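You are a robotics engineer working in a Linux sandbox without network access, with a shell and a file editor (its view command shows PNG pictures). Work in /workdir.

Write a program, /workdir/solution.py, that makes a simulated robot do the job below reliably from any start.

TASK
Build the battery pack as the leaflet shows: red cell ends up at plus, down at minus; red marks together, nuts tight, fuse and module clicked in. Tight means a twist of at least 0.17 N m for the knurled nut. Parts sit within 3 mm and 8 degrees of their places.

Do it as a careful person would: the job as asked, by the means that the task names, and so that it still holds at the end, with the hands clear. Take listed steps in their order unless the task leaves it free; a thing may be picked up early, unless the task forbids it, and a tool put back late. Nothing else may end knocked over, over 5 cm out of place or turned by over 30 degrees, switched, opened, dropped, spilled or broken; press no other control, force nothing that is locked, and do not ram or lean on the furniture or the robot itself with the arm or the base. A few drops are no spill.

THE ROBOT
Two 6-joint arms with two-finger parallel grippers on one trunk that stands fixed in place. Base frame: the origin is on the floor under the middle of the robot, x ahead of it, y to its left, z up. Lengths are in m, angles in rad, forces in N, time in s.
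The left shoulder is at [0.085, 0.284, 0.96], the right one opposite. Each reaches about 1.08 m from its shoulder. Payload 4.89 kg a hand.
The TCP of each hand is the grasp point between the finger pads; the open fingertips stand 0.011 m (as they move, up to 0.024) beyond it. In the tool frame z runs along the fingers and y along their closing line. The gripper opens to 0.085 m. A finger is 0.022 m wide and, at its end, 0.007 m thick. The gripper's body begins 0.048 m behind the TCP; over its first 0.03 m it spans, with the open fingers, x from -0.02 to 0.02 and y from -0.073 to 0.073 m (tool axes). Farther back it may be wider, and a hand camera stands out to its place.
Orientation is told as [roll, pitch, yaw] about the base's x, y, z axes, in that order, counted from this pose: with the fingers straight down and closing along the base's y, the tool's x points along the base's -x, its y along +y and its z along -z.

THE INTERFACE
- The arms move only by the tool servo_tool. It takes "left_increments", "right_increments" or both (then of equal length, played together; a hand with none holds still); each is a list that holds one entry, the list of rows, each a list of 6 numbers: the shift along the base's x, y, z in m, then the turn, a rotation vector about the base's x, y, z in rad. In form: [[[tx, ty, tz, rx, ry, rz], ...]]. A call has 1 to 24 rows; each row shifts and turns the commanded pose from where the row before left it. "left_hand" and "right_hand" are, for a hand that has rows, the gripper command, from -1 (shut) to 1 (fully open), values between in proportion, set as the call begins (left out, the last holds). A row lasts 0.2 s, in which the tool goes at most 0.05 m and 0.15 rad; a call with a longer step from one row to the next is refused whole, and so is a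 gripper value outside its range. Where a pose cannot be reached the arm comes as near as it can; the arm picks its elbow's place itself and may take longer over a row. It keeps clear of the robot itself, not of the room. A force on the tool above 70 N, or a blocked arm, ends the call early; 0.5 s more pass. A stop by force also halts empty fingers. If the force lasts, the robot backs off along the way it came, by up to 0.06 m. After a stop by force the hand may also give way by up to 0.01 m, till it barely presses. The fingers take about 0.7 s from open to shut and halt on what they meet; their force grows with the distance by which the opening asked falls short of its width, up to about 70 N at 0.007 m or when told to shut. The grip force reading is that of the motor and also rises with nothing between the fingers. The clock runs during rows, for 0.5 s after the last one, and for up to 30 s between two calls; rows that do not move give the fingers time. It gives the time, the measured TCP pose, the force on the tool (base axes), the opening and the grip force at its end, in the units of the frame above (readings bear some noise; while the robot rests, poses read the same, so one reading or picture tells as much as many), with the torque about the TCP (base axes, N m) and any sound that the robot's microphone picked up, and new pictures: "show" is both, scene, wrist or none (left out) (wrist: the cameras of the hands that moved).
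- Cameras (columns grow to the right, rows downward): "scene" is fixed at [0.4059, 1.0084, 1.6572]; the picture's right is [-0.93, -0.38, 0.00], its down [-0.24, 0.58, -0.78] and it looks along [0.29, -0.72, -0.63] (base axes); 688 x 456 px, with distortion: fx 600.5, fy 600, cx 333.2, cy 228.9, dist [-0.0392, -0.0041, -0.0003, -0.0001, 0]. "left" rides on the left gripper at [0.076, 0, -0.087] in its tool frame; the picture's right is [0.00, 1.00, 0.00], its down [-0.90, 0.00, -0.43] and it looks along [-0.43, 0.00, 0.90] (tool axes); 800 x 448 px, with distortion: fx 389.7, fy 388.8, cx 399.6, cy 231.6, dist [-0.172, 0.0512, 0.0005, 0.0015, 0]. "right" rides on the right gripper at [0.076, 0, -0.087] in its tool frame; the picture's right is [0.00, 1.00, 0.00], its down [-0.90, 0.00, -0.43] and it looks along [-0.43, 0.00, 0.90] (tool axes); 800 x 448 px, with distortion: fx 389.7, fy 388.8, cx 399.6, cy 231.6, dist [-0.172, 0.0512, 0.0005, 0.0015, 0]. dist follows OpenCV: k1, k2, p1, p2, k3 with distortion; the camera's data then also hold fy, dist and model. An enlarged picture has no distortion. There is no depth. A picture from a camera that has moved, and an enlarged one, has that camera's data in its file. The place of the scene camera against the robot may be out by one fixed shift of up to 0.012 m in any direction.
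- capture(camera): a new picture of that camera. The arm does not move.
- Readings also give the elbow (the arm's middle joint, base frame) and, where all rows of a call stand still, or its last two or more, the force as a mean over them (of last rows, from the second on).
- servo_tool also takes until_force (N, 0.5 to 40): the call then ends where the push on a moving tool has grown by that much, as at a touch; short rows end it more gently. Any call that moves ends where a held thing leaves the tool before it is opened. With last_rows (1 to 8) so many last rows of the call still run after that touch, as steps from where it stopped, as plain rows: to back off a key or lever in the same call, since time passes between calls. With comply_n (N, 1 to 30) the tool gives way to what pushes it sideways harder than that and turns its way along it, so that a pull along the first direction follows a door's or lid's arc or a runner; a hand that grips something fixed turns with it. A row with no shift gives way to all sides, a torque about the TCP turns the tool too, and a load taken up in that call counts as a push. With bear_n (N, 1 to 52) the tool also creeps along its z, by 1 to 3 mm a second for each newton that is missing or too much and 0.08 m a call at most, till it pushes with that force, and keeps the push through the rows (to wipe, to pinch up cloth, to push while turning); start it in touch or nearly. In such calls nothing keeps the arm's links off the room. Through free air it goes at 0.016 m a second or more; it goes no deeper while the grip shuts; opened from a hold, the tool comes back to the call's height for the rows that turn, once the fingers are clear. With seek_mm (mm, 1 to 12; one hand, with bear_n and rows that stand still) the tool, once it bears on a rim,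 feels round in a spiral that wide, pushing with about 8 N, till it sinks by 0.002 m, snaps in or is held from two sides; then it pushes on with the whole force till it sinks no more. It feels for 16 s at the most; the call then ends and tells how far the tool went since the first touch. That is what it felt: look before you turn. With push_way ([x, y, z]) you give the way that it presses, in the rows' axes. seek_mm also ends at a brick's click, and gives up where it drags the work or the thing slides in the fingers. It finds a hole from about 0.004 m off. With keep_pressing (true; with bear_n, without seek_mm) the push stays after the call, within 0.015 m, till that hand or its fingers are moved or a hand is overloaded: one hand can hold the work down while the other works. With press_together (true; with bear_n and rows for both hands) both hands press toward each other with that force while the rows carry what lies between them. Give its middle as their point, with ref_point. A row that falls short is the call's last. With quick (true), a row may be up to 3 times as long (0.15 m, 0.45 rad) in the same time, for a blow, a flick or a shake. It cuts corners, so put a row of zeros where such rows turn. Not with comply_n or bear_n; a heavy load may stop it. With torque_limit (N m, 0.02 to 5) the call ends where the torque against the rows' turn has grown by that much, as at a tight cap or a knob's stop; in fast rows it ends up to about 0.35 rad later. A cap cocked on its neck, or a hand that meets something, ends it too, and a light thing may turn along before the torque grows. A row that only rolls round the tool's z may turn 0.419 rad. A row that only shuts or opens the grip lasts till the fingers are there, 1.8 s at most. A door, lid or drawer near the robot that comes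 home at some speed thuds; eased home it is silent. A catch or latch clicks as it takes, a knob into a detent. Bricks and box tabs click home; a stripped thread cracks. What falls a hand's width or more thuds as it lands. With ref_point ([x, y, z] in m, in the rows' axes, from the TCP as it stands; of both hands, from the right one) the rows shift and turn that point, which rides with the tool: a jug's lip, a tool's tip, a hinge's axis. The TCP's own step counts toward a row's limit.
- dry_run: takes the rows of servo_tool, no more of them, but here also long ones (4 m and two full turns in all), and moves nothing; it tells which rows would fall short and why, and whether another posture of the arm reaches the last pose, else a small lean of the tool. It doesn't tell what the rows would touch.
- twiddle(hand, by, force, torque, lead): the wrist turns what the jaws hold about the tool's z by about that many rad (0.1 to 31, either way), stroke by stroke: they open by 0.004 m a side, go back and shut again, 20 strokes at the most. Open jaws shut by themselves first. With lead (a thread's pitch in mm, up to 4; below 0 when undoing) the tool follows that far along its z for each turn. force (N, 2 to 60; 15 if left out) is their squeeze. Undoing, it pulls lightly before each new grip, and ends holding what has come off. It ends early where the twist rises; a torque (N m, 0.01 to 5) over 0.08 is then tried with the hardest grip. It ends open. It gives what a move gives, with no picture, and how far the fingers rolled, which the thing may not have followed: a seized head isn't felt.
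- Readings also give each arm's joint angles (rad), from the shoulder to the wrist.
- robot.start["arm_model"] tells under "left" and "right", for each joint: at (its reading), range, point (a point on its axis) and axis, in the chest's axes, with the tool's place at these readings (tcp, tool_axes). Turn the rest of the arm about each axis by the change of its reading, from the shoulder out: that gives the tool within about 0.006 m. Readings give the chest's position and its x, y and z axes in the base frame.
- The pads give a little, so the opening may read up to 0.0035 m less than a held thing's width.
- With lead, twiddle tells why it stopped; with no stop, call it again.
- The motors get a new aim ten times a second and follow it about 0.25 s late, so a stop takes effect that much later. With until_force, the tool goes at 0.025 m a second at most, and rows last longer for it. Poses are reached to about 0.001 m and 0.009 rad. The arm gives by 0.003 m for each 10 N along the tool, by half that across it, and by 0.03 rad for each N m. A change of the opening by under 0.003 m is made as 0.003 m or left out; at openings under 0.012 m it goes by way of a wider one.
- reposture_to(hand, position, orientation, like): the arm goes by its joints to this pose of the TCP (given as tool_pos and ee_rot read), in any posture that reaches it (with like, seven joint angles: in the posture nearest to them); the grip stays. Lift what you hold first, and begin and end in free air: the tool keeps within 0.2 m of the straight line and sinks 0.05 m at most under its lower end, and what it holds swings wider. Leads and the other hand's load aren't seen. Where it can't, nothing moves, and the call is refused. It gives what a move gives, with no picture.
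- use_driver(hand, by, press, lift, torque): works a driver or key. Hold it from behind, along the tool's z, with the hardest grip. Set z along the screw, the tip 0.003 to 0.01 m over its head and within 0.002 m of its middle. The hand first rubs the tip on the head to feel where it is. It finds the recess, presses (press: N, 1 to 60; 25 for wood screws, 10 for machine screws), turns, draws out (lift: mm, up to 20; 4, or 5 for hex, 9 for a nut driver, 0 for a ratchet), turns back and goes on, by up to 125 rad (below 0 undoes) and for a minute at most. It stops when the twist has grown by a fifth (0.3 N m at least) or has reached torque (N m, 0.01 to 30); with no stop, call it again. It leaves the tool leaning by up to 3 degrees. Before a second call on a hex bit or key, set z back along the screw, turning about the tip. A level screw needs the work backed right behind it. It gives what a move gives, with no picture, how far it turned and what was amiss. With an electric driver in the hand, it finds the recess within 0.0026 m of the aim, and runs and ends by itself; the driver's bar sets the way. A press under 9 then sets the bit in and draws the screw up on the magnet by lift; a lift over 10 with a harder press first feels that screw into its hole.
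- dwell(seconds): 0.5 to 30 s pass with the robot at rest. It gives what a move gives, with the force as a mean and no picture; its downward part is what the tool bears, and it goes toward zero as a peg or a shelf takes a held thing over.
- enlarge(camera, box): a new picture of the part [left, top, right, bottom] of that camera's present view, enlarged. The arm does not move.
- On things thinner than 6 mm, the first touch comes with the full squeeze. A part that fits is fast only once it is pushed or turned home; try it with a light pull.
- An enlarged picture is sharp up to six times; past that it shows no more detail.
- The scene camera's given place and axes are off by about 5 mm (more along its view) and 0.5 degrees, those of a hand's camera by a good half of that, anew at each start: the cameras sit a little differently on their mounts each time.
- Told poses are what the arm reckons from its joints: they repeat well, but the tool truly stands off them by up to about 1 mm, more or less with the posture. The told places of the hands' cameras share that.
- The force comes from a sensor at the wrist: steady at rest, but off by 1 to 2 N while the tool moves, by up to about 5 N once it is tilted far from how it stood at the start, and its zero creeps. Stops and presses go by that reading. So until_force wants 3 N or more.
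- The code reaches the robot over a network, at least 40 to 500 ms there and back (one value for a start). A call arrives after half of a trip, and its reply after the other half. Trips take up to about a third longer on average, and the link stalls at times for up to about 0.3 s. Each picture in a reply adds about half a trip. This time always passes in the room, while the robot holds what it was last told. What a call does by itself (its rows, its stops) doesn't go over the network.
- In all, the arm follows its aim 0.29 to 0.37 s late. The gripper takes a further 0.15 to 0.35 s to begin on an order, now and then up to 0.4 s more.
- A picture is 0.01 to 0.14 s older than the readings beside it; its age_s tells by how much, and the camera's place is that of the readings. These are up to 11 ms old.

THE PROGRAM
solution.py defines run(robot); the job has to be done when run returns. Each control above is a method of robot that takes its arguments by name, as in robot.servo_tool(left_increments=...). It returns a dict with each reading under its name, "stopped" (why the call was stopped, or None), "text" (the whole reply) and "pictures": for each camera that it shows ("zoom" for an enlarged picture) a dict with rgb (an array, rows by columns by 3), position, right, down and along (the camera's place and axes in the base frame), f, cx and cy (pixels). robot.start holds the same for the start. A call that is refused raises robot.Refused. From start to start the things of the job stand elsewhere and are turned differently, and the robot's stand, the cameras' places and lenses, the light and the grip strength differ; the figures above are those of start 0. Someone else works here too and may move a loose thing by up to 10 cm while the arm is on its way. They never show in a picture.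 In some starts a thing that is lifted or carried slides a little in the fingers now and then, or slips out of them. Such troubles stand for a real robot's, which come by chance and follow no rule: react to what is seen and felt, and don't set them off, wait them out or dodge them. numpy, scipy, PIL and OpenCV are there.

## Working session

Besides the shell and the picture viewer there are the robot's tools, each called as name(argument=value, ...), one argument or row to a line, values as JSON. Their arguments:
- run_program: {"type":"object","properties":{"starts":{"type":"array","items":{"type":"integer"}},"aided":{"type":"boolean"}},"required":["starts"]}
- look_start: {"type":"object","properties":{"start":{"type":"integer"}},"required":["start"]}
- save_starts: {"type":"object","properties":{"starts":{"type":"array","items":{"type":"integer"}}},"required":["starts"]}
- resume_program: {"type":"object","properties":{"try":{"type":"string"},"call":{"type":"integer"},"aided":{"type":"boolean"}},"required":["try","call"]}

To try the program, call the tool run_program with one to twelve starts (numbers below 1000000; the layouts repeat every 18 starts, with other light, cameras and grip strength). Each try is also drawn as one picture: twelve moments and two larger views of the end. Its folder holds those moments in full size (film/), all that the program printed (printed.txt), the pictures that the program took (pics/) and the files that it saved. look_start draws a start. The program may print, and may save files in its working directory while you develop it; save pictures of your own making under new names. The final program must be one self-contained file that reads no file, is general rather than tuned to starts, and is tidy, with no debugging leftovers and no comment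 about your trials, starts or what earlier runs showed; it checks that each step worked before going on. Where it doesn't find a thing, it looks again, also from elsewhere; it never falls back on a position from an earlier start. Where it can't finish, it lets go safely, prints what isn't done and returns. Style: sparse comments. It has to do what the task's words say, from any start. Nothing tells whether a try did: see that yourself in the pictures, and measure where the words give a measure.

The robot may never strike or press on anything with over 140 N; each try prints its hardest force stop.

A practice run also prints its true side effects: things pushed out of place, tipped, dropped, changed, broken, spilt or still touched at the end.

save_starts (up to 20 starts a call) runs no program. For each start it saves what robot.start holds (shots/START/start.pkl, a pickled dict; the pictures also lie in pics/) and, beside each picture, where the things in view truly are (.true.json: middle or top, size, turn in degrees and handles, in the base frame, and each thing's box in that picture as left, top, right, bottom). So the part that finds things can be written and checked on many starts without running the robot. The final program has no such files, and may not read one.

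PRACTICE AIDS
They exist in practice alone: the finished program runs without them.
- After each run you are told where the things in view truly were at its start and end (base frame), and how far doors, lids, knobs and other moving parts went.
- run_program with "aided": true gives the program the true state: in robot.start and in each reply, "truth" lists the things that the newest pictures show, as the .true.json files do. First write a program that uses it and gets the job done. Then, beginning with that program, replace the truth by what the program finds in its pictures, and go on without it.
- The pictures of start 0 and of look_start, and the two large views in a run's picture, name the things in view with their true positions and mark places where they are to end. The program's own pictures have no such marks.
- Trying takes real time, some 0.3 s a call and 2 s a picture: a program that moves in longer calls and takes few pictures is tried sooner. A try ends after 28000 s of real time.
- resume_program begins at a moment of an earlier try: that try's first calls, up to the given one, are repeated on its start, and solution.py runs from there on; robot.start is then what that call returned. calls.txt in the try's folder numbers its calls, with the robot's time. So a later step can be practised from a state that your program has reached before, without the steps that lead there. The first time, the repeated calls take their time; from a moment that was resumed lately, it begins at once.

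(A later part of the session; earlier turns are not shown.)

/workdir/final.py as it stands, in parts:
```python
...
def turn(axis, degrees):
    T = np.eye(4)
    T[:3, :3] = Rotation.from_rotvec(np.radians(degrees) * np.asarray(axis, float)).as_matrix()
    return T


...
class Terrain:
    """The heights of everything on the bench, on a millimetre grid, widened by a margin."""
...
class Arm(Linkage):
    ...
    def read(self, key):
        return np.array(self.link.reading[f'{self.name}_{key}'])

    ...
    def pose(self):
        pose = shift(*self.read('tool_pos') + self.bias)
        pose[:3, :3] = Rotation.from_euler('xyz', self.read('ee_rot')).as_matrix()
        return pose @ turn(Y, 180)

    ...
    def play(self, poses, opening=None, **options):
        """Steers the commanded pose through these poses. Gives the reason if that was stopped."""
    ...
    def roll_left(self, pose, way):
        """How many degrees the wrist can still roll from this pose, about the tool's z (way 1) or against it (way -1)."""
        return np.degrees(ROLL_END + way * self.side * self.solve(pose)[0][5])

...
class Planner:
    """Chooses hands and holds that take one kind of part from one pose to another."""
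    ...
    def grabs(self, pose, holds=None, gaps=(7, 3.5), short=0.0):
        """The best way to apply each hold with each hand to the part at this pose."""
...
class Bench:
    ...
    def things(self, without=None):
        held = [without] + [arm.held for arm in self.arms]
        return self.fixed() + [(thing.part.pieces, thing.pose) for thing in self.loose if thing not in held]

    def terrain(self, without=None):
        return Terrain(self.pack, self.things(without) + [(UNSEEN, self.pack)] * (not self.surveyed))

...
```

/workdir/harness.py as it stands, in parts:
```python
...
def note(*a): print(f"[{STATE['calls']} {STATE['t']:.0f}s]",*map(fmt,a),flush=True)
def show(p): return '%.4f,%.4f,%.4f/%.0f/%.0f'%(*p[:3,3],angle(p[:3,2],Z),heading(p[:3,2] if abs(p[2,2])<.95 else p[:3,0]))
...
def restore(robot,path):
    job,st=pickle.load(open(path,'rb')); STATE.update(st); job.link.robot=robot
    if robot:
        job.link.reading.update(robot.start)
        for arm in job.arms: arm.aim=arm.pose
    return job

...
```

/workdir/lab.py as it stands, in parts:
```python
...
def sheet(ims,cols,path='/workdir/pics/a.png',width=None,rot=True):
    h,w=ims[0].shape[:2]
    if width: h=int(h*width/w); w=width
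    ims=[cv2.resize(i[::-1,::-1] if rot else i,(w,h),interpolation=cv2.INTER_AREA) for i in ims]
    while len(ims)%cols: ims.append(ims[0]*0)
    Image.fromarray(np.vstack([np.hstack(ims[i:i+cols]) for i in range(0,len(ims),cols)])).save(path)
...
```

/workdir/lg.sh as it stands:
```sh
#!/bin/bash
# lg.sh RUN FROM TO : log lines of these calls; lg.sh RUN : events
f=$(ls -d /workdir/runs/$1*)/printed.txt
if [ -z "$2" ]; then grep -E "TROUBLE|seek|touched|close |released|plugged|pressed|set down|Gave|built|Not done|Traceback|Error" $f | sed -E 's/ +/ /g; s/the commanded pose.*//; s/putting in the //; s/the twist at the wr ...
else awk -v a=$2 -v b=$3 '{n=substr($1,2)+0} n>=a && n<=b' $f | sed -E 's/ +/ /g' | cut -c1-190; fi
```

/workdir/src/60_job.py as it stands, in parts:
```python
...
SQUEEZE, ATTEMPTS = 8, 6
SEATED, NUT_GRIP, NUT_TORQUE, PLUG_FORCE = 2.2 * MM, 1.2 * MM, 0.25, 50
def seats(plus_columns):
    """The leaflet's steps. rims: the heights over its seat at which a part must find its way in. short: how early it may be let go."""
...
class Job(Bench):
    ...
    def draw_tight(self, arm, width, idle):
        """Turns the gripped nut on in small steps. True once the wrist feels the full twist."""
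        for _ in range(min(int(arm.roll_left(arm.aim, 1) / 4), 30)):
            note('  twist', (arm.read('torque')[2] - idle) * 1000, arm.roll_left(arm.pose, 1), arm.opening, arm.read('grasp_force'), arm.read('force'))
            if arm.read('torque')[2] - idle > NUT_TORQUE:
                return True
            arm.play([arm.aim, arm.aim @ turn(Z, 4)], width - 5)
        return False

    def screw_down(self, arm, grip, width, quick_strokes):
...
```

run_program(
  starts=[18,24,35,21],
)

```text
start 18: the program ran to its end; ended at 1157 s after 595 calls; force stops 0; side effects: none; picture: runs/023_start18/film.png
truly, at the start (base frame, m): battery cell middle [0.7, 0.34, 0.785], turned -115.0 degrees; battery cell middle [0.7, 0.285, 0.785], turned -90.0 degrees; battery cell middle [0.677, 0.211, 0.785], turned 82.0 degrees; battery cell middle [0.738, 0.097, 0.785], turned -156.0 degrees; battery cell middle [0.778, 0.365, 0.785], turned 163.0 degrees; battery cell middle [0.76, 0.285, 0.785], turned -65.0 degrees; battery cell middle [0.76, 0.23, 0.785], turned -115.0 degrees; battery cell middle [0.76, 0.175, 0.785], turned -90.0 degrees; nylon sleeve middle [0.712, 0.409, 0.753], turned 157.0 degrees; side guard middle [0.911, -0.145, 0.788], turned -90.0 degrees; nylon sleeve middle [0.754, -0.013, 0.763], turned 175.0 degrees; side guard middle [0.911, -0.275, 0.788], turned -90.0 degrees; cell spacer middle [0.819, -0.269, 0.766], turned -92.0 degrees; contact plate middle [0.718, -0.21, 0.768], turned -90.0 degrees; knurled nut middle [0.648, 0.089, 0.752], turned 131.0 degrees; knurled nut middle [0.847, 0.207, 0.756], turned -17.0 degrees
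truly, at the end (base frame, m): battery cell middle [0.851, -0.019, 0.789], turned -95.0 degrees; battery cell middle [0.852, 0.007, 0.789], turned -169.0 degrees; battery cell middle [0.807, -0.018, 0.789], turned 69.0 degrees; battery cell middle [0.808, 0.059, 0.789], turned 146.0 degrees; battery cell middle [0.852, 0.033, 0.789], turned -75.0 degrees; battery cell middle [0.807, 0.007, 0.789], turned -141.0 degrees; battery cell middle [0.808, 0.033, 0.789], turned -141.0 degrees; battery cell middle [0.852, 0.059, 0.789], turned -147.0 degrees; nylon sleeve middle [0.83, 0.088, 0.791], turned 138.0 degrees; side guard middle [0.87, 0.02, 0.789], turned -90.0 degrees; nylon sleeve middle [0.829, -0.048, 0.791], turned 159.0 degrees; side guard middle [0.79, 0.02, 0.789], turned -90.0 degrees; cell spacer middle [0.829, 0.021, 0.814], turned 90.0 degrees; contact plate middle [0.829, 0.02, 0.834], turned -90.0 degrees; knurled nut middle [0.829, -0.048, 0.835], turned 81.0 degrees; knurled nut middle [0.83, 0.088, 0.835], turned -83.0 degrees
42 1056s] plan fuse 0.7406,0.1203,0.7595/90/90 1.18 ((left 30 43 0.00) (left 30 35 1.60)) False
[544 1058s] confirm fuse 0.81 [-0.1  2.  -0.1 -1.8 -0.6  4.3]
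[547 1065s] closed 28.90 50.5 [-0.3  0.7  0.3]
[550 1072s]   regard 0.83 [ -4.3   0.5   4.1  -1.6 -79.9   0.8]
[550 1072s] pack 0.95 [-1.   0.5 -0.1  0.1  0.  -2.2]
[554 1077s]   regard 0.95 [-0.3 -0.4  0.2 -0.8  0.1  0.5]
[554 1077s] pack 0.93 [-0.9  0.3 -0.2  0.3  0.1 -3.7]
[555 1079s] aligned [-0.1 -0.1 -0.1 -1.7 -0.5  5.5]
[556 1080s] sunk 7.50 [-0.4 -0.1  9.9  1.7 -3.5 -3.5] [-0.7  0.5  4.2] [ 0.3 -0.4  0.4]
[557 1083s] SOUND {'heard': 'snap'}
[557 1083s]   bear 50 [ -1.5  -0.6 -17.2 -13.1 -95.9   1.3] [-2.6  0.9 48.5] snap 
[558 1086s]   bear 4 [ 1.   0.1  1.3  1.9 53.   3. ] [ 1.2 -2.2  4.6] None 
[558 1086s] plugged [ -1.9  -0.7  -7.3 -11.2 -99.4  -2.1] snap
[561 1089s] pack 0.96 [-0.8  0.3  0.   0.1 -0.  -1.8]
[561 1089s] seated 1.00 0.48 [-0.  -0.1 -0.1  3.8 -0.3  0.3]
[561 1089s] CHECKPOINT fuse
[561 1089s] plan module 0.6836,-0.0793,0.7561/90/37 17.24 ((right 115 51 0.00) (right 115 58 0.00)) 0.7190,-0.2992,0.7561/90/90
[564 1099s] confirm module 0.75 [ 0.5  0.1  0.1 -2.4 -1.1 -2.2]
[567 1105s] closed 43.90 50.2 [-1.3  1.3  1.1]
[570 1109s]   regard 0.77 [ 0.3 -0.3 -0.4 26.  -0.4  1.5]
[572 1114s] set down [ 0.  -0.1  0.1  3.4  2.4  2. ]
[575 1116s] confirm module 0.78 [-0.5  0.4  0.1 -1.3 -9.1  9.3]
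[575 1116s] plan module 0.7185,-0.2988,0.7562/90/91 1.46 ((right 30 48 0.00) (right 30 40 4.90)) False
[577 1122s] confirm module 0.79 [ 0.4 -0.2  0.   0.3  0.4 -2.9]
[580 1128s] closed 34.10 51.2 [-0.8  1.5  1.7]
[583 1134s]   regard 0.74 [ 0.9 -0.4 -0.   0.1  2.5 -0.1]
[583 1134s] pack 0.95 [-0.8  0.2 -0.1  0.2  0.1 -2.5]
[585 1137s]   regard 0.76 [-0.3  0.4  0.   2.  -0.1 -1.3]
[585 1137s] pack 0.92 [-0.5  0.1 -0.1  0.4  0.1 -4.3]
[587 1140s] aligned [ 0.1 -0.1 -0.4  1.6  6.2 -2.6]
[588 1142s] sunk 7.50 [-0.   0.   8.4 -2.5 -9.2  3.1] [-1.3  0.9  5. ] [-2.  -1.8 -0.1]
[589 1144s] SOUND {'heard': 'snap'}
[589 1144s]   bear 50 [ -0.3   0.2 -11.4   3.2 -87.2   0.8] [-2.8  0.8 47.9] snap 
[590 1148s]   bear 4 [ 1.7 -0.1  1.3  0.3 52.   2. ] [2.2 0.  4. ] None 
[590 1148s] plugged [ -0.3   0.2  -3.9   2.  -91.3   2.2] snap
[593 1151s] pack 0.91 [-0.8  0.3  0.1  0.2  0.  -1.9]
[593 1151s] seated 0.84 0.65 [ 0.   0.   0.9  0.2 -2.  -0.2]
[593 1151s] CHECKPOINT module
The battery pack is built.
[595 1157s] REAL {'servo_tool': [480, 1495, 1157], 'capture': [109, 79, 0], 'enlarge': [6, 4, 0]} cpu 87

start 24: the program ran to its end; ended at 1643 s after 938 calls; force stops 0; side effects: none; picture: runs/023_start24/film.png
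truly, at the start (base frame, m): battery cell middle [0.659, 0.485, 0.75], turned 0.0 degrees; battery cell middle [0.659, 0.332, 0.785], turned 163.0 degrees; battery cell middle [0.671, 0.28, 0.785], turned -176.0 degrees; battery cell middle [0.7, 0.225, 0.785], turned -115.0 degrees; battery cell middle [0.744, 0.425, 0.785], turned -31.0 degrees; battery cell middle [0.766, 0.36, 0.785], turned 86.0 degrees; battery cell middle [0.76, 0.28, 0.785], turned -115.0 degrees; battery cell middle [0.782, 0.181, 0.785], turned -2.0 degrees; nylon sleeve middle [0.744, 0.163, 0.763], turned -58.0 degrees; side guard middle [0.911, -0.095, 0.788], turned -90.0 degrees; nylon sleeve middle [0.87, 0.227, 0.763], turned 92.0 degrees; side guard middle [0.911, -0.225, 0.788], turned -90.0 degrees; cell spacer middle [0.835, -0.16, 0.768], turned -90.0 degrees; contact plate middle [0.718, -0.16, 0.768], turned -90.0 degrees; knurled nut middle [0.811, 0.331, 0.759], turned 62.0 degrees; knurled nut middle [0.718, -0.043, 0.756], turned 105.0 degrees
truly, at the end (base frame, m): battery cell middle [0.808, 0.031, 0.789], turned 2.0 degrees; nylon sleeve middle [0.83, 0.002, 0.791], turned 91.0 degrees; side guard middle [0.79, 0.07, 0.789], turned -90.0 degrees; cell spacer middle [0.83, 0.07, 0.814], turned -91.0 degrees; contact plate middle [0.83, 0.069, 0.834], turned -91.0 degrees; knurled nut middle [0.83, 0.002, 0.835], turned -49.0 degrees; knurled nut middle [0.831, 0.138, 0.835], turned 38.0 degrees; blade fuse middle [0.83, 0.09, 0.849], turned 91.0 degrees; balance module middle [0.83, 0.05, 0.854], turned 90.0 degrees
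 to its place
While putting in the module: no module can be brought to its place.
[813 1439s] survey ((module 0.7358,0.1050,0.7563/90/53))
[813 1439s] TROUBLE putting in the module no module can be brought to its place
While putting in the module: no module can be brought to its place.
[835 1471s] survey ((module 0.7357,0.1053,0.7564/90/53))
[835 1471s] TROUBLE putting in the module no module can be brought to its place
While putting in the module: no module can be brought to its place.
[857 1503s] survey ((module 0.7355,0.1054,0.7560/90/53))
[857 1503s] TROUBLE putting in the module no module can be brought to its place
While putting in the module: no module can be brought to its place.
[879 1534s] survey ((module 0.7358,0.1051,0.7564/90/53))
[879 1534s] TROUBLE putting in the module no module can be brought to its place
While putting in the module: no module can be brought to its place.
[901 1565s] survey ((module 0.7356,0.1049,0.7562/90/54))
[901 1565s] plan module 0.7356,0.1049,0.7562/90/54 22.32 ((left 135 48 0.00) (left 135 58 0.00)) 0.9004,0.2995,0.7567/90/120
[903 1572s] confirm module 0.83 [ -0.1   1.1   0.   -1.4   1.4 -27.2]
[906 1580s] closed 44.00 38.0 [-2.2  0.1  0.9]
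[909 1585s]   regard 0.78 [ 0.8 -0.9 -0.2 -2.2 -4.9  0.2]
[911 1590s] set down [ 0.3  0.1 -0.8  1.4 -1.8  3. ]
[914 1593s] confirm module 0.80 [-0.4  0.2  0.1  1.8  0.7 -2.1]
[914 1593s] plan module 0.9004,0.2998,0.7560/90/120 1.45 ((left 30 48 0.30) (left 30 40 4.90)) False
[916 1599s] confirm module 0.84 [ 0.6  0.6  0.1  3.4  1.1 -6. ]
[919 1606s] closed 33.90 38.1 [-1.1  0.   0.3]
[923 1614s]   regard 0.64 [-0.3 -0.5  0.2 -1.  -3.4  0.3]
[923 1614s] pack 0.82 [-1.1 -0.9 -0.   0.1  0.  -1.4]
[927 1620s]   regard 0.80 [ 0.1 -0.8 -0.3  2.9 39.  -1.5]
[927 1620s] pack 0.88 [-0.9 -1.5 -0.2  0.2  0.  -3.1]
[929 1623s] aligned [-0.5  0.5  0.4  7.1  0.4  1.8]
[930 1625s] sunk 7.50 [ 0.7 -0.6  8.9 -6.3 -1.4 -1.2] [-2.6  0.5  3.4] [ 0.1 -2.7 -0.1]
[931 1628s] SOUND {'heard': 'snap'}
[931 1628s]   bear 50 [   0.4   -0.7  -14.6   10.8 -106.     8.1] [-6.7  0.6 49.6] snap 
[932 1631s]   bear 4 [ 1.   0.1  1.  -2.4 44.   3.2] [-2.4  0.3  5. ] None 
[932 1631s] plugged [   0.7   -1.    -6.5    7.5 -106.5    7.2] snap
[935 1635s] pack 0.71 [-1.2 -1.2 -0.   0.1  0.  -1.4]
[935 1635s] seated 0.78 0.57 [-0.  -0.1  0.6  4.9 -0.   0.6]
[935 1635s] CHECKPOINT module
The battery pack is built.
[938 1643s] REAL {'servo_tool': [779, 2644, 1643], 'capture': [155, 116, 0], 'enlarge': [4, 2, 0]} cpu 99

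start 35: the program ran to its end; ended at 1709 s after 942 calls; force stops 0; side effects: none; picture: runs/023_start35/film.png
truly, at the start (base frame, m): battery cell middle [0.657, 0.288, 0.785], turned -55.0 degrees; battery cell middle [0.65, 0.185, 0.785], turned -90.0 degrees; battery cell middle [0.623, 0.074, 0.785], turned -111.0 degrees; battery cell middle [0.648, 0.032, 0.785], turned 0.0 degrees; battery cell middle [0.704, 0.282, 0.785], turned -15.0 degrees; battery cell middle [0.723, 0.16, 0.785], turned 95.0 degrees; battery cell middle [0.729, 0.112, 0.785], turned -45.0 degrees; battery cell middle [0.734, 0.035, 0.785], turned 123.0 degrees; nylon sleeve middle [0.61, 0.203, 0.763], turned 140.0 degrees; side guard middle [0.861, -0.245, 0.788], turned -90.0 degrees; nylon sleeve middle [0.826, 0.059, 0.763], turned -125.0 degrees; side guard middle [0.861, -0.375, 0.788], turned -90.0 degrees; cell spacer middle [0.784, -0.354, 0.767], turned 86.0 degrees; contact plate middle [0.668, -0.31, 0.768], turned -90.0 degrees; knurled nut middle [0.797, 0.311, 0.751], turned 171.0 degrees; knurled nut middle [0.608, 0.268, 0.756], turned 165.0 degrees
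truly, at the end (base frame, m): battery cell middle [0.757, -0.119, 0.789], turned -24.0 degrees; battery cell middle [0.801, -0.12, 0.789], turned 46.0 degrees; battery cell middle [0.757, -0.041, 0.789], turned 34.0 degrees; nylon sleeve middle [0.779, -0.013, 0.791], turned 155.0 degrees; side guard middle [0.739, -0.081, 0.789], turned -90.0 degrees; nylon sleeve middle [0.779, -0.149, 0.791], turned -80.0 degrees; cell spacer middle [0.779, -0.08, 0.814], turned 90.0 degrees; contact plate middle [0.778, -0.081, 0.834], turned -90.0 degrees; knurled nut middle [0.779, -0.149, 0.835], turned 178.0 degrees; knurled nut middle [0.779, -0.013, 0.835], turned 51.0 degrees; blade fuse middle [0.779, -0.06, 0.849], turned 90.0 degrees; balance module middle [0.779, -0.1, 0.854], turned 90.0 degrees
 30 43 0.30) (right 30 35 1.60)) False
[889 1608s] confirm fuse 1.00 [-0.3  0.1  0.   1.   1.9 -6.3]
[892 1615s] closed 28.90 46.1 [-4.7  3.6  3.5]
[896 1624s]   regard 0.71 [-0.3 -0.9  0.2 -1.1 -1.2  0.4]
[896 1624s] pack 0.97 [-0.8 -1.7  0.1 -0.  -0.  -0.4]
[900 1630s]   regard 0.66 [-0.3  0.1  0.2 -0.7 -1.4  0.2]
[900 1630s] pack 0.95 [-0.6 -1.5  0.2 -0.1  0.  -0.3]
[901 1632s] aligned [-0.1 -0.   0.   0.3 -3.1 -2.9]
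[902 1633s] sunk 7.50 [0.6 0.2 9.6 1.4 0.1 1.9] [-2.   1.   5.2] [-1.7 -2.9 -0.5]
[903 1636s] SOUND {'heard': 'snap'}
[903 1636s]   bear 50 [ -0.9   0.8 -10.   -8.7 -38.   -3.2] [-6.3 -0.1 49.6] snap 
[904 1639s]   bear 4 [ 1.2 -0.6  0.7  7.  42.   1.1] [1.1 2.  2.5] None 
[904 1639s] plugged [ -0.3   1.   -0.4  -7.3 -37.9  -1.2] snap
[907 1642s] pack 0.93 [-0.5 -1.5  0.2 -0.  -0.  -0.3]
[907 1642s] seated 0.49 0.51 [-0.   0.   0.4 -2.2  1.2  0.3]
[907 1642s] CHECKPOINT fuse
[907 1642s] plan module 0.6859,-0.1030,0.7544/90/110 18.95 ((right 115 48 0.20) (right 115 58 0.00)) 0.6889,-0.3992,0.7553/90/60
[909 1646s] confirm module 0.84 [ 1.1  0.7  0.   2.7 -4.6 -9.3]
[912 1653s] closed 43.90 46.0 [-2.2  0.5  1.9]
[915 1657s]   regard 0.67 [ -1.1  -0.4   0.5 -23.9  -1.1   0.2]
[917 1662s] set down [ 0.2 -0.2 -0.2 -2.  -1.9  2.7]
[920 1665s] confirm module 0.77 [ -1.3   0.3   0.1  -4.   -9.  -17.8]
[920 1665s] plan module 0.6879,-0.3990,0.7552/90/59 1.44 ((right 30 48 0.00) (right 30 40 4.90)) False
[922 1670s] confirm module 0.99 [-0.7  0.3 -0.   3.6  0.2  2.9]
[924 1675s] touched [ 0.1 -0.1 -1.3  1.8 -3.1 -4.8]
[926 1678s] closed 34.10 45.5 [ 3.6  3.5 -0.7]
[929 1685s]   regard 0.76 [-0.7 -0.5 -0.1  0.2 -0.3 -0.5]
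[929 1685s] pack 0.96 [-0.8 -1.4  0.1  0.  -0.  -0.7]
[933 1690s]   regard 0.71 [ 0.  -0.  -0.2  1.4  1.  -0.9]
[933 1690s] pack 0.94 [-0.8 -1.2  0.3 -0.  -0.  -0.4]
[934 1693s] aligned [-0.1 -0.2  0.1 -2.3 -3.2  3.1]
[935 1694s] sunk 7.50 [ 0.1  0.3  8.9  4.  -0.8 -2.1] [-2.8  0.8  5.4] [-1.3 -2.5 -0.3]
[936 1697s] SOUND {'heard': 'snap'}
[936 1697s]   bear 50 [  0.4   0.4 -13.5  11.6 -90.3  -3.3] [-5.8  0.6 47.4] snap 
[937 1700s]   bear 4 [ 1.7 -0.1  1.5  0.8 63.   4. ] [-0.5  1.4  5.4] None 
[937 1700s] plugged [  0.5   0.5  -5.5  13.4 -89.9  -4.5] snap
[940 1704s] pack 0.95 [-0.8 -1.3  0.1  0.   0.  -0.5]
[940 1704s] seated 0.89 0.80 [-0.   0.1  0.9 -4.2 -0.1 -0.2]
[940 1704s] CHECKPOINT module
The battery pack is built.
[942 1709s] REAL {'servo_tool': [800, 2740, 1709], 'capture': [128, 103, 0], 'enlarge': [14, 11, 0]} cpu 122

start 21: the program ran to its end; ended at 920 s after 454 calls; force stops 0; side effects: none; picture: runs/023_start21/film.png
truly, at the start (base frame, m): battery cell middle [0.656, 0.376, 0.785], turned 0.0 degrees; battery cell middle [0.7, 0.335, 0.785], turned -90.0 degrees; battery cell middle [0.7, 0.28, 0.785], turned -65.0 degrees; battery cell middle [0.721, 0.242, 0.785], turned 178.0 degrees; battery cell middle [0.771, 0.426, 0.785], turned -10.0 degrees; battery cell middle [0.76, 0.335, 0.785], turned -65.0 degrees; battery cell middle [0.76, 0.28, 0.785], turned -115.0 degrees; battery cell middle [0.759, 0.197, 0.785], turned -74.0 degrees; nylon sleeve middle [0.866, 0.358, 0.763], turned 37.0 degrees; side guard middle [0.911, -0.095, 0.788], turned -90.0 degrees; nylon sleeve middle [0.656, 0.17, 0.763], turned -146.0 degrees; side guard middle [0.911, -0.225, 0.788], turned -90.0 degrees; cell spacer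 middle [0.835, -0.16, 0.768], turned -90.0 degrees; contact plate middle [0.715, -0.128, 0.768], turned 99.0 degrees; knurled nut middle [0.882, 0.47, 0.751], turned 177.0 degrees; knurled nut middle [0.706, 0.156, 0.756], turned -162.0 degrees
truly, at the end (base frame, m): battery cell middle [0.853, 0.031, 0.789], turned 164.0 degrees; battery cell middle [0.809, 0.031, 0.789], turned -120.0 degrees; battery cell middle [0.853, 0.057, 0.789], turned -140.0 degrees; battery cell middle [0.808, 0.057, 0.789], turned 103.0 degrees; battery cell middle [0.853, 0.083, 0.789], turned 131.0 degrees; battery cell middle [0.76, 0.341, 0.787], turned -58.0 degrees; battery cell middle [0.809, 0.083, 0.789], turned -140.0 degrees; battery cell middle [0.852, 0.109, 0.789], turned -153.0 degrees; nylon sleeve middle [0.866, 0.358, 0.763], turned 37.0 degrees; side guard middle [0.911, -0.095, 0.788], turned -90.0 degrees; nylon sleeve middle [0.656, 0.17, 0.763], turned -146.0 degrees; side guard middle [0.911, -0.225, 0.788], turned -90.0 degrees; cell spacer middle [0.835, -0.16, 0.768], turned -90.0 degrees; contact plate middle [0.715, -0.128, 0.768], turned 99.0 degrees; knurled nut middle [0.882, 0.47, 0.751], turned 177.0 degrees; knurled nut middle [0.706, 0.156, 0.756], turned -162.0 degrees
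838s] spot sleeve 0.73 0.6567,0.1694,0.7625/1/-0
[422 838s] spot sleeve 0.49 0.8831,0.4730,0.7453/91/0
[422 838s] spot nut 0.47 0.6467,0.4164,0.7550/92/0
[422 838s] spot nut 0.34 0.6711,0.4321,0.7605/46/91
[422 838s] spot sleeve 0.30 0.6739,-0.2915,0.7549/90/-0
[422 838s] spot sleeve 0.47 0.6262,0.6010,0.7513/89/0
[422 838s] spot nut 0.46 0.6468,0.0724,0.7521/92/-0
[422 838s] spot nut 0.43 0.6281,0.4809,0.7520/92/0
[426 861s] close nut 0.69 0.8832,0.4698,0.7513/90/87
[426 861s] survey ((plate 0.7160,-0.1286,0.7570/0/-171) (spacer 0.8360,-0.1608,0.7577/1/180) (guard 0.9106,-0.2259,0.7883/1/0) (guard 0.9108,-0.0960,0.7880/2/0) (cell 0.8525,0.1085,0.7884/0/0) (fuse 0.8197,-0.0455,0.7542/90/24) (module 0.6441,0.0377,0.7553/90/11) (sleeve 0.8672,0.3573,0.7629/0/0) (nut 0.7069,0.1556,0.7549/0/0) (sleeve 0.6567,0.1694,0.7625/0/0) (nut 0.8832,0.4698,0.7513/90/87))
[426 861s] TROUBLE putting in the cell at x -22, y 39 no cell can be brought to its place
While putting in the cell at x -22, y 39: no cell can be brought to its place.
[448 891s] spot sleeve 0.67 0.8671,0.3571,0.7627/1/-0
[448 891s] spot nut 0.81 0.7068,0.1555,0.7548/2/0
[448 891s] spot sleeve 0.72 0.6570,0.1695,0.7624/0/-0
[448 891s] spot nut 0.55 0.8841,0.4698,0.7489/91/90
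[448 891s] spot nut 0.47 0.6466,0.4391,0.7490/87/-1
[448 891s] spot sleeve 0.50 0.6281,0.6073,0.7510/90/1
[448 891s] spot sleeve 0.46 0.6275,0.6258,0.7512/89/0
[448 891s] spot sleeve 0.51 0.6275,0.5103,0.7450/90/-0
[448 891s] spot sleeve 0.39 0.6742,-0.2951,0.7547/90/0
[448 891s] spot nut 0.29 0.6463,-0.3269,0.7491/90/0
[452 911s] close nut 0.69 0.8832,0.4698,0.7508/90/87
[452 911s] survey ((plate 0.7158,-0.1285,0.7571/0/-171) (spacer 0.8357,-0.1607,0.7578/0/180) (guard 0.9135,-0.2258,0.7838/1/-0) (guard 0.9119,-0.0953,0.7866/1/180) (cell 0.8087,0.0568,0.7889/0/0) (fuse 0.8195,-0.0455,0.7543/90/24) (module 0.6444,0.0377,0.7552/90/11) (sleeve 0.8671,0.3571,0.7627/0/0) (nut 0.7068,0.1555,0.7548/0/0) (sleeve 0.6570,0.1695,0.7624/0/0) (nut 0.8832,0.4698,0.7508/90/87))
[452 911s] TROUBLE putting in the cell at x -22, y 39 no cell can be brought to its place
While putting in the cell at x -22, y 39: no cell can be brought to its place.
Gave up putting in the cell at x -22, y 39.
Not done: cell at x -22, y 39; sleeve at y 68; sleeve at y -68; spacer; guard at x 40; guard at x -40; contact plate; nut at y 68; nut at y -68; fuse; module.
[454 920s] REAL {'servo_tool': [300, 614, 920], 'capture': [120, 85, 0], 'enlarge': [34, 22, 0]} cpu 182
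```

```bash
cd /workdir; for r in 18 24 35 21; do echo == $r; ./lg.sh 023_start$r | grep -v -E "close |plugged" | awk '!s[substr($0,index($0,"]"))]++' | cut -c1-140; done; grep -E "twist|stroke|released" runs/023_start18/printed.txt | sed -E 's/ +/ /g; s/the commanded pose.*//' | cut -c1-200 | head -24
```

```text
== 18
[343 669s] pressed [ 0.3 -0.1 -0.8 -2. -1.4 -2.3]
[370 714s] pressed [ 0.6 0.6 -0.4 5. -7. 0. ]
[462 894s] released 0.00
[526 1025s] released 10.00
[539 1052s] set down [ 0.1 -0.5 4.4 2. -3.2 -2.4]
[572 1114s] set down [ 0. -0.1 0.1 3.4 2.4 2. ]
The battery pack is built.
== 24
[339 680s] pressed [ 0.4 -0.1 -1. 0. -6.7 0. ]
[363 723s] pressed [ 0.9 -0.4 -1.8 2. -2. 1.2]
[555 1042s] released 20.00
[767 1362s] released -10.00
[790 1406s] TROUBLE module no module can be brought to its place
[911 1590s] set down [ 0.3 0.1 -0.8 1.4 -1.8 3. ]
The battery pack is built.
== 35
[349 702s] pressed [ 0.8 0.3 -0.6 0. -7. 0.2]
[370 739s] pressed [ 0.4 0.2 -0.5 -2. -7. -1.8]
[688 1200s] TROUBLE nut at y 68 the nut does not come tight
[724 1255s] released 0.00
[774 1360s] set down [-0.3 -0.2 -2.2 -1.4 -1.7 -0.1]
[788 1392s] set down [-0. 0.2 -2.1 0.4 -3.5 1.4]
[795 1405s] touched [ 0.2 0.2 -3.7 0.4 -0.4 -3.7]
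[802 1416s] set down [ 0.1 0. -0.6 -3.3 -2.5 0.2]
[815 1442s] set down [-0.2 0.2 -0.7 2.8 0.1 -0.7]
[917 1662s] set down [ 0.2 -0.2 -0.2 -2. -1.9 2.7]
[924 1675s] touched [ 0.1 -0.1 -1.3 1.8 -3.1 -4.8]
The battery pack is built.
== 21
[180 358s] TROUBLE cell at x 22, y 13 the left arm was stopped: stopped in row 3 (left hand): the held thing left the tool; 
[306 608s] TROUBLE cell at x -22, y 39 no cell can be brought to its place
Gave up cell at x -22, y 39.
Not done: cell at x -22, y 39; sleeve at y 68; sleeve at y -68; spacer; guard at x 40; guard at x -40; contact plate; nut at y 68; nut at y 
[409 791s] first stroke [-0.8 -0.5 19. ] [-4.8 0.8 2.9] [10. 0. 30.] 22.40 None
[412 802s] stroke [ 0. -0.1 -0.8] [ 0.2 -0.6 -0.1] [60. 50. 20.] 10.00 22.90 19.2 -0.14 None
[415 812s] stroke [-0.6 0. -0.6] [-2.7 -1.8 -0.5] [ 50. -30. 20.] 10.00 22.40 17.9 -0.56 None
[418 821s] stroke [-0.2 0. -0.3] [-0.5 -0.3 -0.8] [ 40. -50. 30.] 20.00 22.90 18.3 -0.18 None
[421 832s] stroke [ 0.1 -0.1 -0.6] [ 0.3 -0.5 -3.3] [20. 20. 0.] 20.00 22.90 19.3 -0.06 None
[424 843s] stroke [-0.2 0.1 -0.8] [-0.1 -0.6 -0.7] [ 60. 10. -20.] 10.00 22.40 16.6 -0.01 None
[427 855s] stroke [-0.4 0. 0.3] [ 0.2 0. -0.7] [ 20. 50. -50.] 10.00 22.40 18.2 195.99 stopped in row 18 (left hand): the torque grew by the amount asked; 
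[427 855s] twist -60.00 195.99 22.40 18.2 [ 0.2 0. -0.7]
[428 856s] twist 70.00 192.29 22.40 25.0 [ 0.3 -0.5 -1.1]
[429 857s] twist 110.00 188.26 22.40 25.3 [ 0. -0.6 -0.7]
[430 858s] twist 160.00 184.25 22.40 25.0 [ 0.2 -0.3 -0.9]
[431 859s] twist 170.00 180.34 22.40 25.0 [ 0.3 -0.2 -0.5]
[432 860s] twist 160.00 176.33 22.40 25.1 [ 0.2 0.2 -1.2]
[433 861s] twist 210.00 172.55 22.40 25.3 [ 0.1 -0.5 -1.1]
[434 862s] twist 230.00 168.65 22.40 25.2 [ 0.2 -0.6 -0.1]
[435 863s] twist 230.00 164.64 22.90 24.9 [ 0. -0.7 -0.4]
[436 864s] twist 220.00 160.56 22.90 26.4 [ 0.4 -0.5 -0.3]
[437 865s] twist 200.00 156.55 22.90 25.8 [ 0. -0.4 -0.7]
[438 866s] twist 130.00 152.52 22.90 26.0 [ 0.7 -0.1 -0.8]
[439 867s] twist 80.00 148.30 22.90 25.7 [ 0.2 -0.9 -0.5]
[440 868s] twist 50.00 144.31 22.40 25.5 [ 0.2 -0.4 -0.7]
[441 869s] twist 180.00 140.27 22.10 25.5 [-0.3 0. -0.4]
[442 870s] twist 240.00 136.77 22.40 26.2 [ 0.2 -0.6 -1. ]
[443 871s] twist 240.00 132.61 22.90 26.6 [ 0.3 -1. -0.1]
```

```bash
cd /workdir; for r in 18 24 35; do echo == $r; grep -E "twist |stroke \[|released" runs/023_start$r/printed.txt | sed -E 's/ +/ /g' | awk '/twist/{printf "%d/%d ", $4, $7; next} /released/{print "REL"; next} /first/{print "FIRST"; next} {n=index($0,"stopped"); printf "\n(%s %s) ", $1, n?"stop":"-"}' | tr '\n' ' ' | fold -w 220; echo; done
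```

```text
== 18
FIRST  ([412 -)  ([415 -)  ([418 -)  ([421 -)  ([424 -)  ([427 stop) -60/18 70/25 110/25 160/25 170/25 160/25 210/25 230/25 230/24 220/26 200/25 130/26 80/25 50/25 180/25 240/26 240/26 220/27 170/28 150/28 110/27 20/26 1
00/25 190/25 210/25 190/26 160/27 140/26 80/26 90/25  ([460 stop) 10/19 260/25 REL FIRST  ([486 -)  ([489 -)  ([492 -)  ([495 -)  ([498 -)  ([501 stop) -70/23 60/30 80/30 70/30 90/30 90/29 120/30 110/30 130/30 130/30 140
/30 160/29 140/30 160/30 170/30 210/30 230/30 250/30 180/30 140/30 -50/29 60/28 150/28 250/27 280/27 REL 
== 24
FIRST  ([404 -)  ([407 -)  ([410 -)  ([413 -)  ([416 -)  ([420 stop) 0/16 170/20 190/21 210/21 190/20 160/22 140/23 100/22 20/21 40/21 150/21 210/22 210/22 180/23 160/24 140/24 90/23 20/22 80/22 150/21 190/20 160/22 160/
22 110/22 80/21 70/21 160/21 220/22 230/23 200/24  ([453 stop) -50/16 220/21 190/23 170/22 140/23 100/23 40/22 70/21 160/20 170/19 170/21 150/22 100/22 80/20 40/19 150/20 200/21 210/22 190/23 160/23 110/23 50/22 30/21 12
0/20 190/20 170/21 160/21 130/22 90/21 40/20  ([486 stop) -80/16 180/21 230/22 190/23 170/23 130/24 80/22 30/22 90/21 210/21 200/21 170/22 130/22 90/22 60/21 100/20 190/21 230/22 200/23 180/24 140/23 80/23 30/22 70/21 15
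0/21 210/21 190/22 110/22 110/22 70/21  ([519 stop) -100/16 230/21 220/22 190/23 160/24 120/24 80/23 20/22 100/21 200/21 170/21 160/22 110/22 90/22 30/20 90/20 180/21 250/23 190/23 130/23 120/24 60/23 10/22 50/21 150/21 
180/20 160/22 120/23 80/22 60/20  ([552 stop) -90/16 170/21 260/22 REL FIRST  ([579 -)  ([582 -)  ([585 -)  ([588 -)  ([591 -)  ([594 stop) -60/17 60/20 90/21 100/21 100/21 90/22 100/21 120/21 130/21 140/21 140/21 140/21
 180/21 130/21 80/21 70/20 100/20 170/20 170/21 170/20 210/20 200/21 220/21 200/22 180/23 150/23 110/22 20/22 60/21 140/19  ([627 stop) -130/15 80/20 50/20 90/19 160/19 230/20 210/21 180/22 170/22 130/22 70/21 0/20 60/19
 170/19 150/19 150/21 130/21 100/20 40/19 60/19 190/19 210/21 180/21 160/22 90/22 60/21 0/20 50/19 170/19 60/19  ([660 stop) -80/17 180/21 120/21 90/20 80/20 190/20 250/21 220/21 180/22 160/23 120/22 80/20 70/20 130/19 1
80/19 180/20 160/21 120/21 80/20 40/19 180/20 250/20 190/22 190/22 150/22 80/21 80/21 50/20 130/19 180/19  ([693 stop) -50/17 170/22 160/22 100/21 60/20 160/21 240/21 240/22 220/23 170/24 150/24 110/23 40/22 60/21 210/20
 210/20 200/22 130/22 80/22 70/19 140/20 210/22 240/22 200/23 180/24 130/23 120/23 40/22 80/21 190/20  ([726 stop) -40/15 100/22 130/21 110/20 30/20 150/20 220/21 190/21 200/22 170/22 120/23 100/22 60/20 100/19 200/19 20
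0/20 170/21 130/22 80/21 70/19 130/20 240/20 220/21 180/23 170/23 150/23 90/22 30/21 100/20 210/19  ([759 stop) -70/16 180/22 170/22 100/22 80/21 100/20 190/21 270/22 REL 
== 35
FIRST  ([412 -)  ([415 -)  ([418 -)  ([421 -)  ([424 -)  ([427 stop) -80/16 110/22 120/21 160/22 140/22 160/22 190/22 190/22 190/22 180/24 140/24 90/24 60/23 60/22 150/22 230/23 230/23 200/25 180/25 130/25 80/24 50/23 70
/23 130/22 210/22 170/23 140/24 130/23 70/23 30/22  ([460 stop) -70/17 210/23 160/24 150/23 130/24 80/23 70/23 180/22 210/23 200/24 200/25 160/25 110/25 -60/24 40/23 120/22 200/23 200/22 170/24 120/24 80/23 40/22 130/22 
210/23 220/23 190/25 180/25 130/25 90/25 30/24  ([493 stop) 0/16 230/22 170/23 170/24 120/24 90/23 40/22 140/23 210/23 240/23 200/25 160/25 110/25 60/24 0/23 110/22 190/22 220/23 180/23 130/24 110/23 40/23 120/22 190/23 
230/24 200/25 160/25 110/25 60/25 20/23  ([526 stop) -80/16 220/22 200/23 170/23 120/23 60/23 -10/22 110/22 220/23 180/24 150/24 110/25 90/24 30/24 -20/23 60/22 140/22 140/22 100/23 80/23 50/23 10/23 60/23 170/22 190/23 
180/24 170/25 40/25 50/25 20/23  ([559 stop) -80/16 110/22 130/23 120/24 70/24 10/23 0/21 110/22 180/22 180/23 160/25 100/25 90/25 20/24 30/23 80/22 180/22 190/23 170/24 70/24 50/23 20/22 70/22 160/23 120/24 160/24 140/2
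5 90/25 50/24 -10/24  ([592 stop) -80/15 190/22 170/23 100/23 60/23 60/23 -10/22 110/22 170/23 190/24 140/25 110/25 70/25 50/24 -40/23 60/22 190/22 150/22 120/23 90/23 50/23 30/21 110/22 190/22 180/24 150/24 110/25 60/25
 -60/24 -20/23  ([625 stop) -50/16 190/21 190/23 160/24 100/23 80/23 30/23 140/22 230/23 220/23 190/24 160/24 90/24 70/24 50/23 110/22 240/22 180/23 160/23 120/24 90/23 10/21 150/22 220/23 210/24 180/25 150/24 120/25 60/
24 30/22  ([658 stop) -110/16 180/22 190/23 150/24 130/23 70/23 30/22 170/22 230/23 220/24 200/25 160/25 130/25 80/24 50/22 110/22 230/22 190/23 140/23 130/23 90/23 80/22 140/22 200/23 230/24 180/25 170/25 120/25 60/25 3
0/23  ([701 stop) -50/19 190/24 170/24 120/24 80/22 60/23 200/22 240/23 230/24 200/25 110/25 90/25 70/24 60/23 140/22 220/23 200/23 120/24 130/24 90/23 60/22 190/22 270/24 REL FIRST  ([841 -)  ([844 -)  ([847 -)  ([850 -
)  ([853 -)  ([857 -)  ([860 stop) -80/17 50/22 80/22 100/22 110/23 120/22 90/22 130/22 120/23 160/23 150/22 170/23 180/23 170/22 220/23 240/22 200/24 150/24 130/24 90/23 30/23 170/23 200/23 260/23 REL 
```

```bash
cd /workdir; python3 - <<'E'
def sub(f,a,b):
    s=open(f).read(); assert s.count(a)==1,(f,a,s.count(a)); open(f,'w').write(s.replace(a,b))
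sub('src/60_job.py','''        for _ in range(min(int(arm.roll_left(arm.aim, 1) / 4), 30)):
            note('  twist', (arm.read('torque')[2] - idle) * 1000, arm.roll_left(arm.pose, 1), arm.opening, arm.read('grasp_force'), arm.read('force'))
            if arm.read('torque')[2] - idle > NUT_TORQUE:
                return True
            arm.play([arm.aim, arm.aim @ turn(Z, 4)], width - 5)
        return False
''','''        for _ in range(30):
            twist = arm.read('torque')[2] - idle
            note('  twist', twist * 1000, arm.roll_left(arm.pose, 1), arm.opening, arm.read('grasp_force'), arm.read('force'))
            if twist > NUT_TORQUE or arm.roll_left(arm.aim, 1) < 3:
                return twist > NUT_TORQUE
            arm.play([arm.aim, arm.aim @ turn(Z, 6 if twist < NUT_TORQUE / 2 else 3)], width - SQUEEZE)
        return False
''')
E
cat t25.py; cat lab.py | head -60; ls runs/023_start24/pics | sed -n '/^07[6-9]/p' | grep png | tr '\n' ' '
```

```text
from lab import *
rng=np.random.default_rng(1)
job=restore(None,'runs/021_start16/ck513.pkl')
names=sys.argv[1].split(','); N=int(sys.argv[2])
full=seats(job.plus_columns)
for H in ((.88,.07),(.78,-.13)):
  job.pack=shift(*H,.778)
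  for name in names:
    part=PARTS[name]; k=[i for i,s in enumerate(full) if s.part is part][-1]; seat=full[k]
    job.built=[(s.part,s.pose) for s in full[:k]]; job.loose=[]; base=job.terrain(); bad=[]; n=0; relays=0; t=time.time(); worst=0
    while n<N:
        lie=part.rests[rng.integers(min(len(part.rests),2))] if name!='guard' else part.rests[1]
        pose=job.pack@shift(rng.uniform(-.17,.1),rng.uniform(-.36,.36),MAT*MM)@turn(Z,rng.uniform(0,360))@lie
        if base.rise(apply(pose,part.cloud),TIGHT)>1*MM: continue
        n+=1; th=Thing(part,pose); job.loose=[th]; t1=time.time()
        try: leg,_,_=job.choose(seat,[th]); relays+=leg.goal is not None
        except Trouble: bad.append(show(pose))
        worst=max(worst,time.time()-t1)
    print(H,name,'fail',len(bad),'relay',relays,'of',N,round(time.time()-t),'s worst',round(worst,1),bad[:6],flush=True)
import pickle, glob, json, sys, time
from harness import *
from PIL import Image
from scipy.optimize import least_squares
np.set_printoptions(precision=4,suppress=True,linewidth=200)
def draw(view, items, scale=1):
    im=cv2.resize(view.rgb,None,fx=scale,fy=scale,interpolation=cv2.INTER_CUBIC)
    for pieces,pose in items:
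        pts,n,i=outline(pieces,pose,view)
        if len(pts):
            for u,v in (view.project(apply(pose,pts))+.5)*scale-.5:
                cv2.circle(im,(int(u*16),int(v*16)),16,(0,255,255),-1,cv2.LINE_AA,4)
    return im
def sheet(ims,cols,path='/workdir/pics/a.png',width=None,rot=True):
    h,w=ims[0].shape[:2]
    if width: h=int(h*width/w); w=width
    ims=[cv2.resize(i[::-1,::-1] if rot else i,(w,h),interpolation=cv2.INTER_AREA) for i in ims]
    while len(ims)%cols: ims.append(ims[0]*0)
    Image.fromarray(np.vstack([np.hstack(ims[i:i+cols]) for i in range(0,len(ims),cols)])).save(path)
def bundle(build, dims, pose, hv, corr, free_cam=True, free_pose=(0,1,2,3,4,5), reaches=(5,4,3,2,1.5,1,.7,.5,.5)):
    """dims dict refined along with pose and camera corrections"""
    names=list(dims); hands=sorted({h for h,v in hv}) if free_cam else []
    for reach in reaches:
        pieces=build(**dims)
        for h,v in hv: v.pose=v.told@corr[h]
        found=[match(pieces,pose,v,reach*MM) for h,v in hv]
        # derivative of contour points wrt dims through nearest vertices
        dP=[]
        for n in names:
            p2=build(**{**dims,n:dims[n]+1e-2}); row=[]
            for f in found:
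                D=np.zeros_like(f[0])
                for i in np.unique(f[4]):
                    m=f[4]==i; V=pieces[i].points; dV=(p2[i].points-V)/1e-2
                    A=np.c_[V,np.ones(len(V))]; coef=np.linalg.lstsq(A,dV,rcond=1e-9)[0]
                    D[m]=np.c_[f[0][m],np.ones(m.sum())]@coef
                row.append(D)
            dP.append(row)
        fp=list(free_pose)
        def unpack(x):
            s=np.zeros(6); s[fp]=x[:len(fp)]*1e-3
            c={h:corr[h]@nudge(np.eye(4),x[len(fp)+6*i:len(fp)+6*i+6]*1e-3) for i,h in enumerate(hands)}
            return nudge(pose,s),{**corr,**c},x[len(fp)+6*len(hands):]
        def res(x):
            P,c,dd=unpack(x); o=[]
            for k,((h,v),f) in enumerate(zip(hv,found)):
                pts=f[0]+sum(d*dP[j][k] for j,d in enumerate(dd)) if len(dd) else f[0]
                o.append(misses(P,v,(pts,f[1],f[2]),v.told@c[h])*f[3]/MM)
            return np.concatenate(o+[x*0.02])
        r=least_squares(res,np.zeros(len(fp)+6*len(hands)+len(names)),loss='cauchy',f_scale=max(reach*.2,.12),max_nfev=15)
        pose,corr,dd=unpack(r.x); dims={n:dims[n]+d for n,d in zip(names,dd)}
    for h,v in hv: v.pose=v.told@corr[h]
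    print('median miss mm',np.median(np.abs(r.fun)).round(3),'pos',pose[:3,3],'rot',np.degrees(Rotation.from_matrix(pose[:3,:3]).as_rotvec()).round(2),{n:round(float(d),2) for n,d in dims.items()})
    return dims,pose,corr
def shape(build,dims,items,reaches=(1.5,1,.7,.5,.4,.4),prior=.3):
    """items: [(views,pose)] each with a free pose; dims shared"""
    names=list(dims); poses=[p for v,p in items]
    for reach in reaches:
        pieces=build(**dims); found=[[match(pieces,p,v,reach*MM) for v in vs] for (vs,_),p in zip(items,poses)]
        def deriv(n,f):
076_zoom.png 079_left.png 
```

```bash
cd /workdir; cat >> lab.py <<'E'
def last_ck(run,built=None):
    for c in sorted(glob.glob(f'runs/{run}/ck*.pkl'),key=lambda f:int(f.split('ck')[-1][:-4]))[::-1]:
        job=restore(None,c)
        if built is None or len(job.built)==built: return job
def topview(job,centre,half=.15,extra=(),scale=2):
    t=Terrain(job.pack,job.things()+list(extra)); h=t.maps[TIGHT]; i,j=((np.array(centre[:2])-t.corner)/MM).astype(int); n=int(half/MM)
    im=np.clip((h[max(i-n,0):i+n,j-n:j+n]-.735)/.13,0,1)**.5
    return cv2.resize(cv2.applyColorMap((im*255).astype(np.uint8),cv2.COLORMAP_TURBO)[...,::-1],None,fx=scale,fy=scale,interpolation=cv2.INTER_NEAREST)
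E
cat > t30.py <<'E'
from lab import *
job=last_ck('023_start24',17); job.surveyed=True
th=job.loose[0]; print(show(th.pose),th.part.name)
sheet([topview(job,th.pose[:3,3],.12)],1)
seat=seats(job.plus_columns)[17]
pl=Planner(MODULE,job.arms,job.pack,job.terrain(th))
for k,g in pl.grabs(th.pose,HOLDS[MODULE]+SPARE_HOLDS[MODULE],(7,3.5,2),1.2*MM).items(): print(g.arm.name,g.hold.width,g.hold.lean,g.cost)
E
python3 t30.py
```

```text
0.7351,0.1058,0.7557/91/52 module
```

View /workdir/pics/a.png

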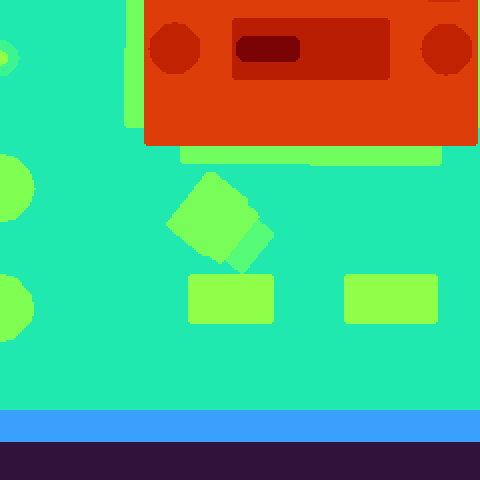

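```bash
cd /workdir; for f in runs/01[4-9]*/printed.txt runs/02*/printed.txt; do grep -B4 -E "TROUBLE.*(held thing left|not where|not in the fingers)" $f | grep -E "closed|TROUBLE" | sed -E 's/ +/ /g; s/putting in the //; s/; the commanded.*//' | cut -c1-120 | sed "s|^|$(basename $(dirname $f)) |"; done; grep -E "^ *(177|178|179|180) " runs/023_start21/calls.txt | cut -c1-200
```

```text
020_start4 [319 636s] closed 3.30 37.4 [-2. 0.9 0.9]
020_start4 [320 637s] TROUBLE guard at x 40 the right arm was stopped: stopped in row 3 (right hand): the held thing left the tool
020_start4 [418 806s] closed 22.00 32.9 [0. 0.2 0.9]
020_start4 [421 814s] TROUBLE nut at y 68 the left arm was stopped: stopped in row 12 (left hand): the held thing left the tool
022_start17 [413 821s] closed 28.10 52.0 [ 0.7 -0.2 0.8]
022_start17 [415 824s] TROUBLE contact plate the right arm was stopped: stopped in row 4 (right hand): the held thing left the tool
022_start17 [519 1080s] closed 12.20 39.4 [-0.5 0.1 -0.1]
022_start17 [521 1084s] TROUBLE nut at y -68 the left arm was stopped: stopped in row 7 (left hand): the held thing left the tool
022_start17 [582 1213s] closed 12.20 39.3 [0.5 1. 0.3]
022_start17 [584 1216s] TROUBLE nut at y -68 the right arm was stopped: stopped in row 6 (right hand): the held thing left the tool
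022_start5 [396 823s] TROUBLE nut at y 68 the nut is not where it was
023_start21 [179 357s] closed 21.30 47.2 [-0.7 -0.3 0.1]
023_start21 [180 358s] TROUBLE cell at x 22, y 13 the left arm was stopped: stopped in row 3 (left hand): the held thing left the to
177 351.6 s servo_tool
178 354.6 s servo_tool
179 356.6 s servo_tool
180 358.2 s servo_tool
```

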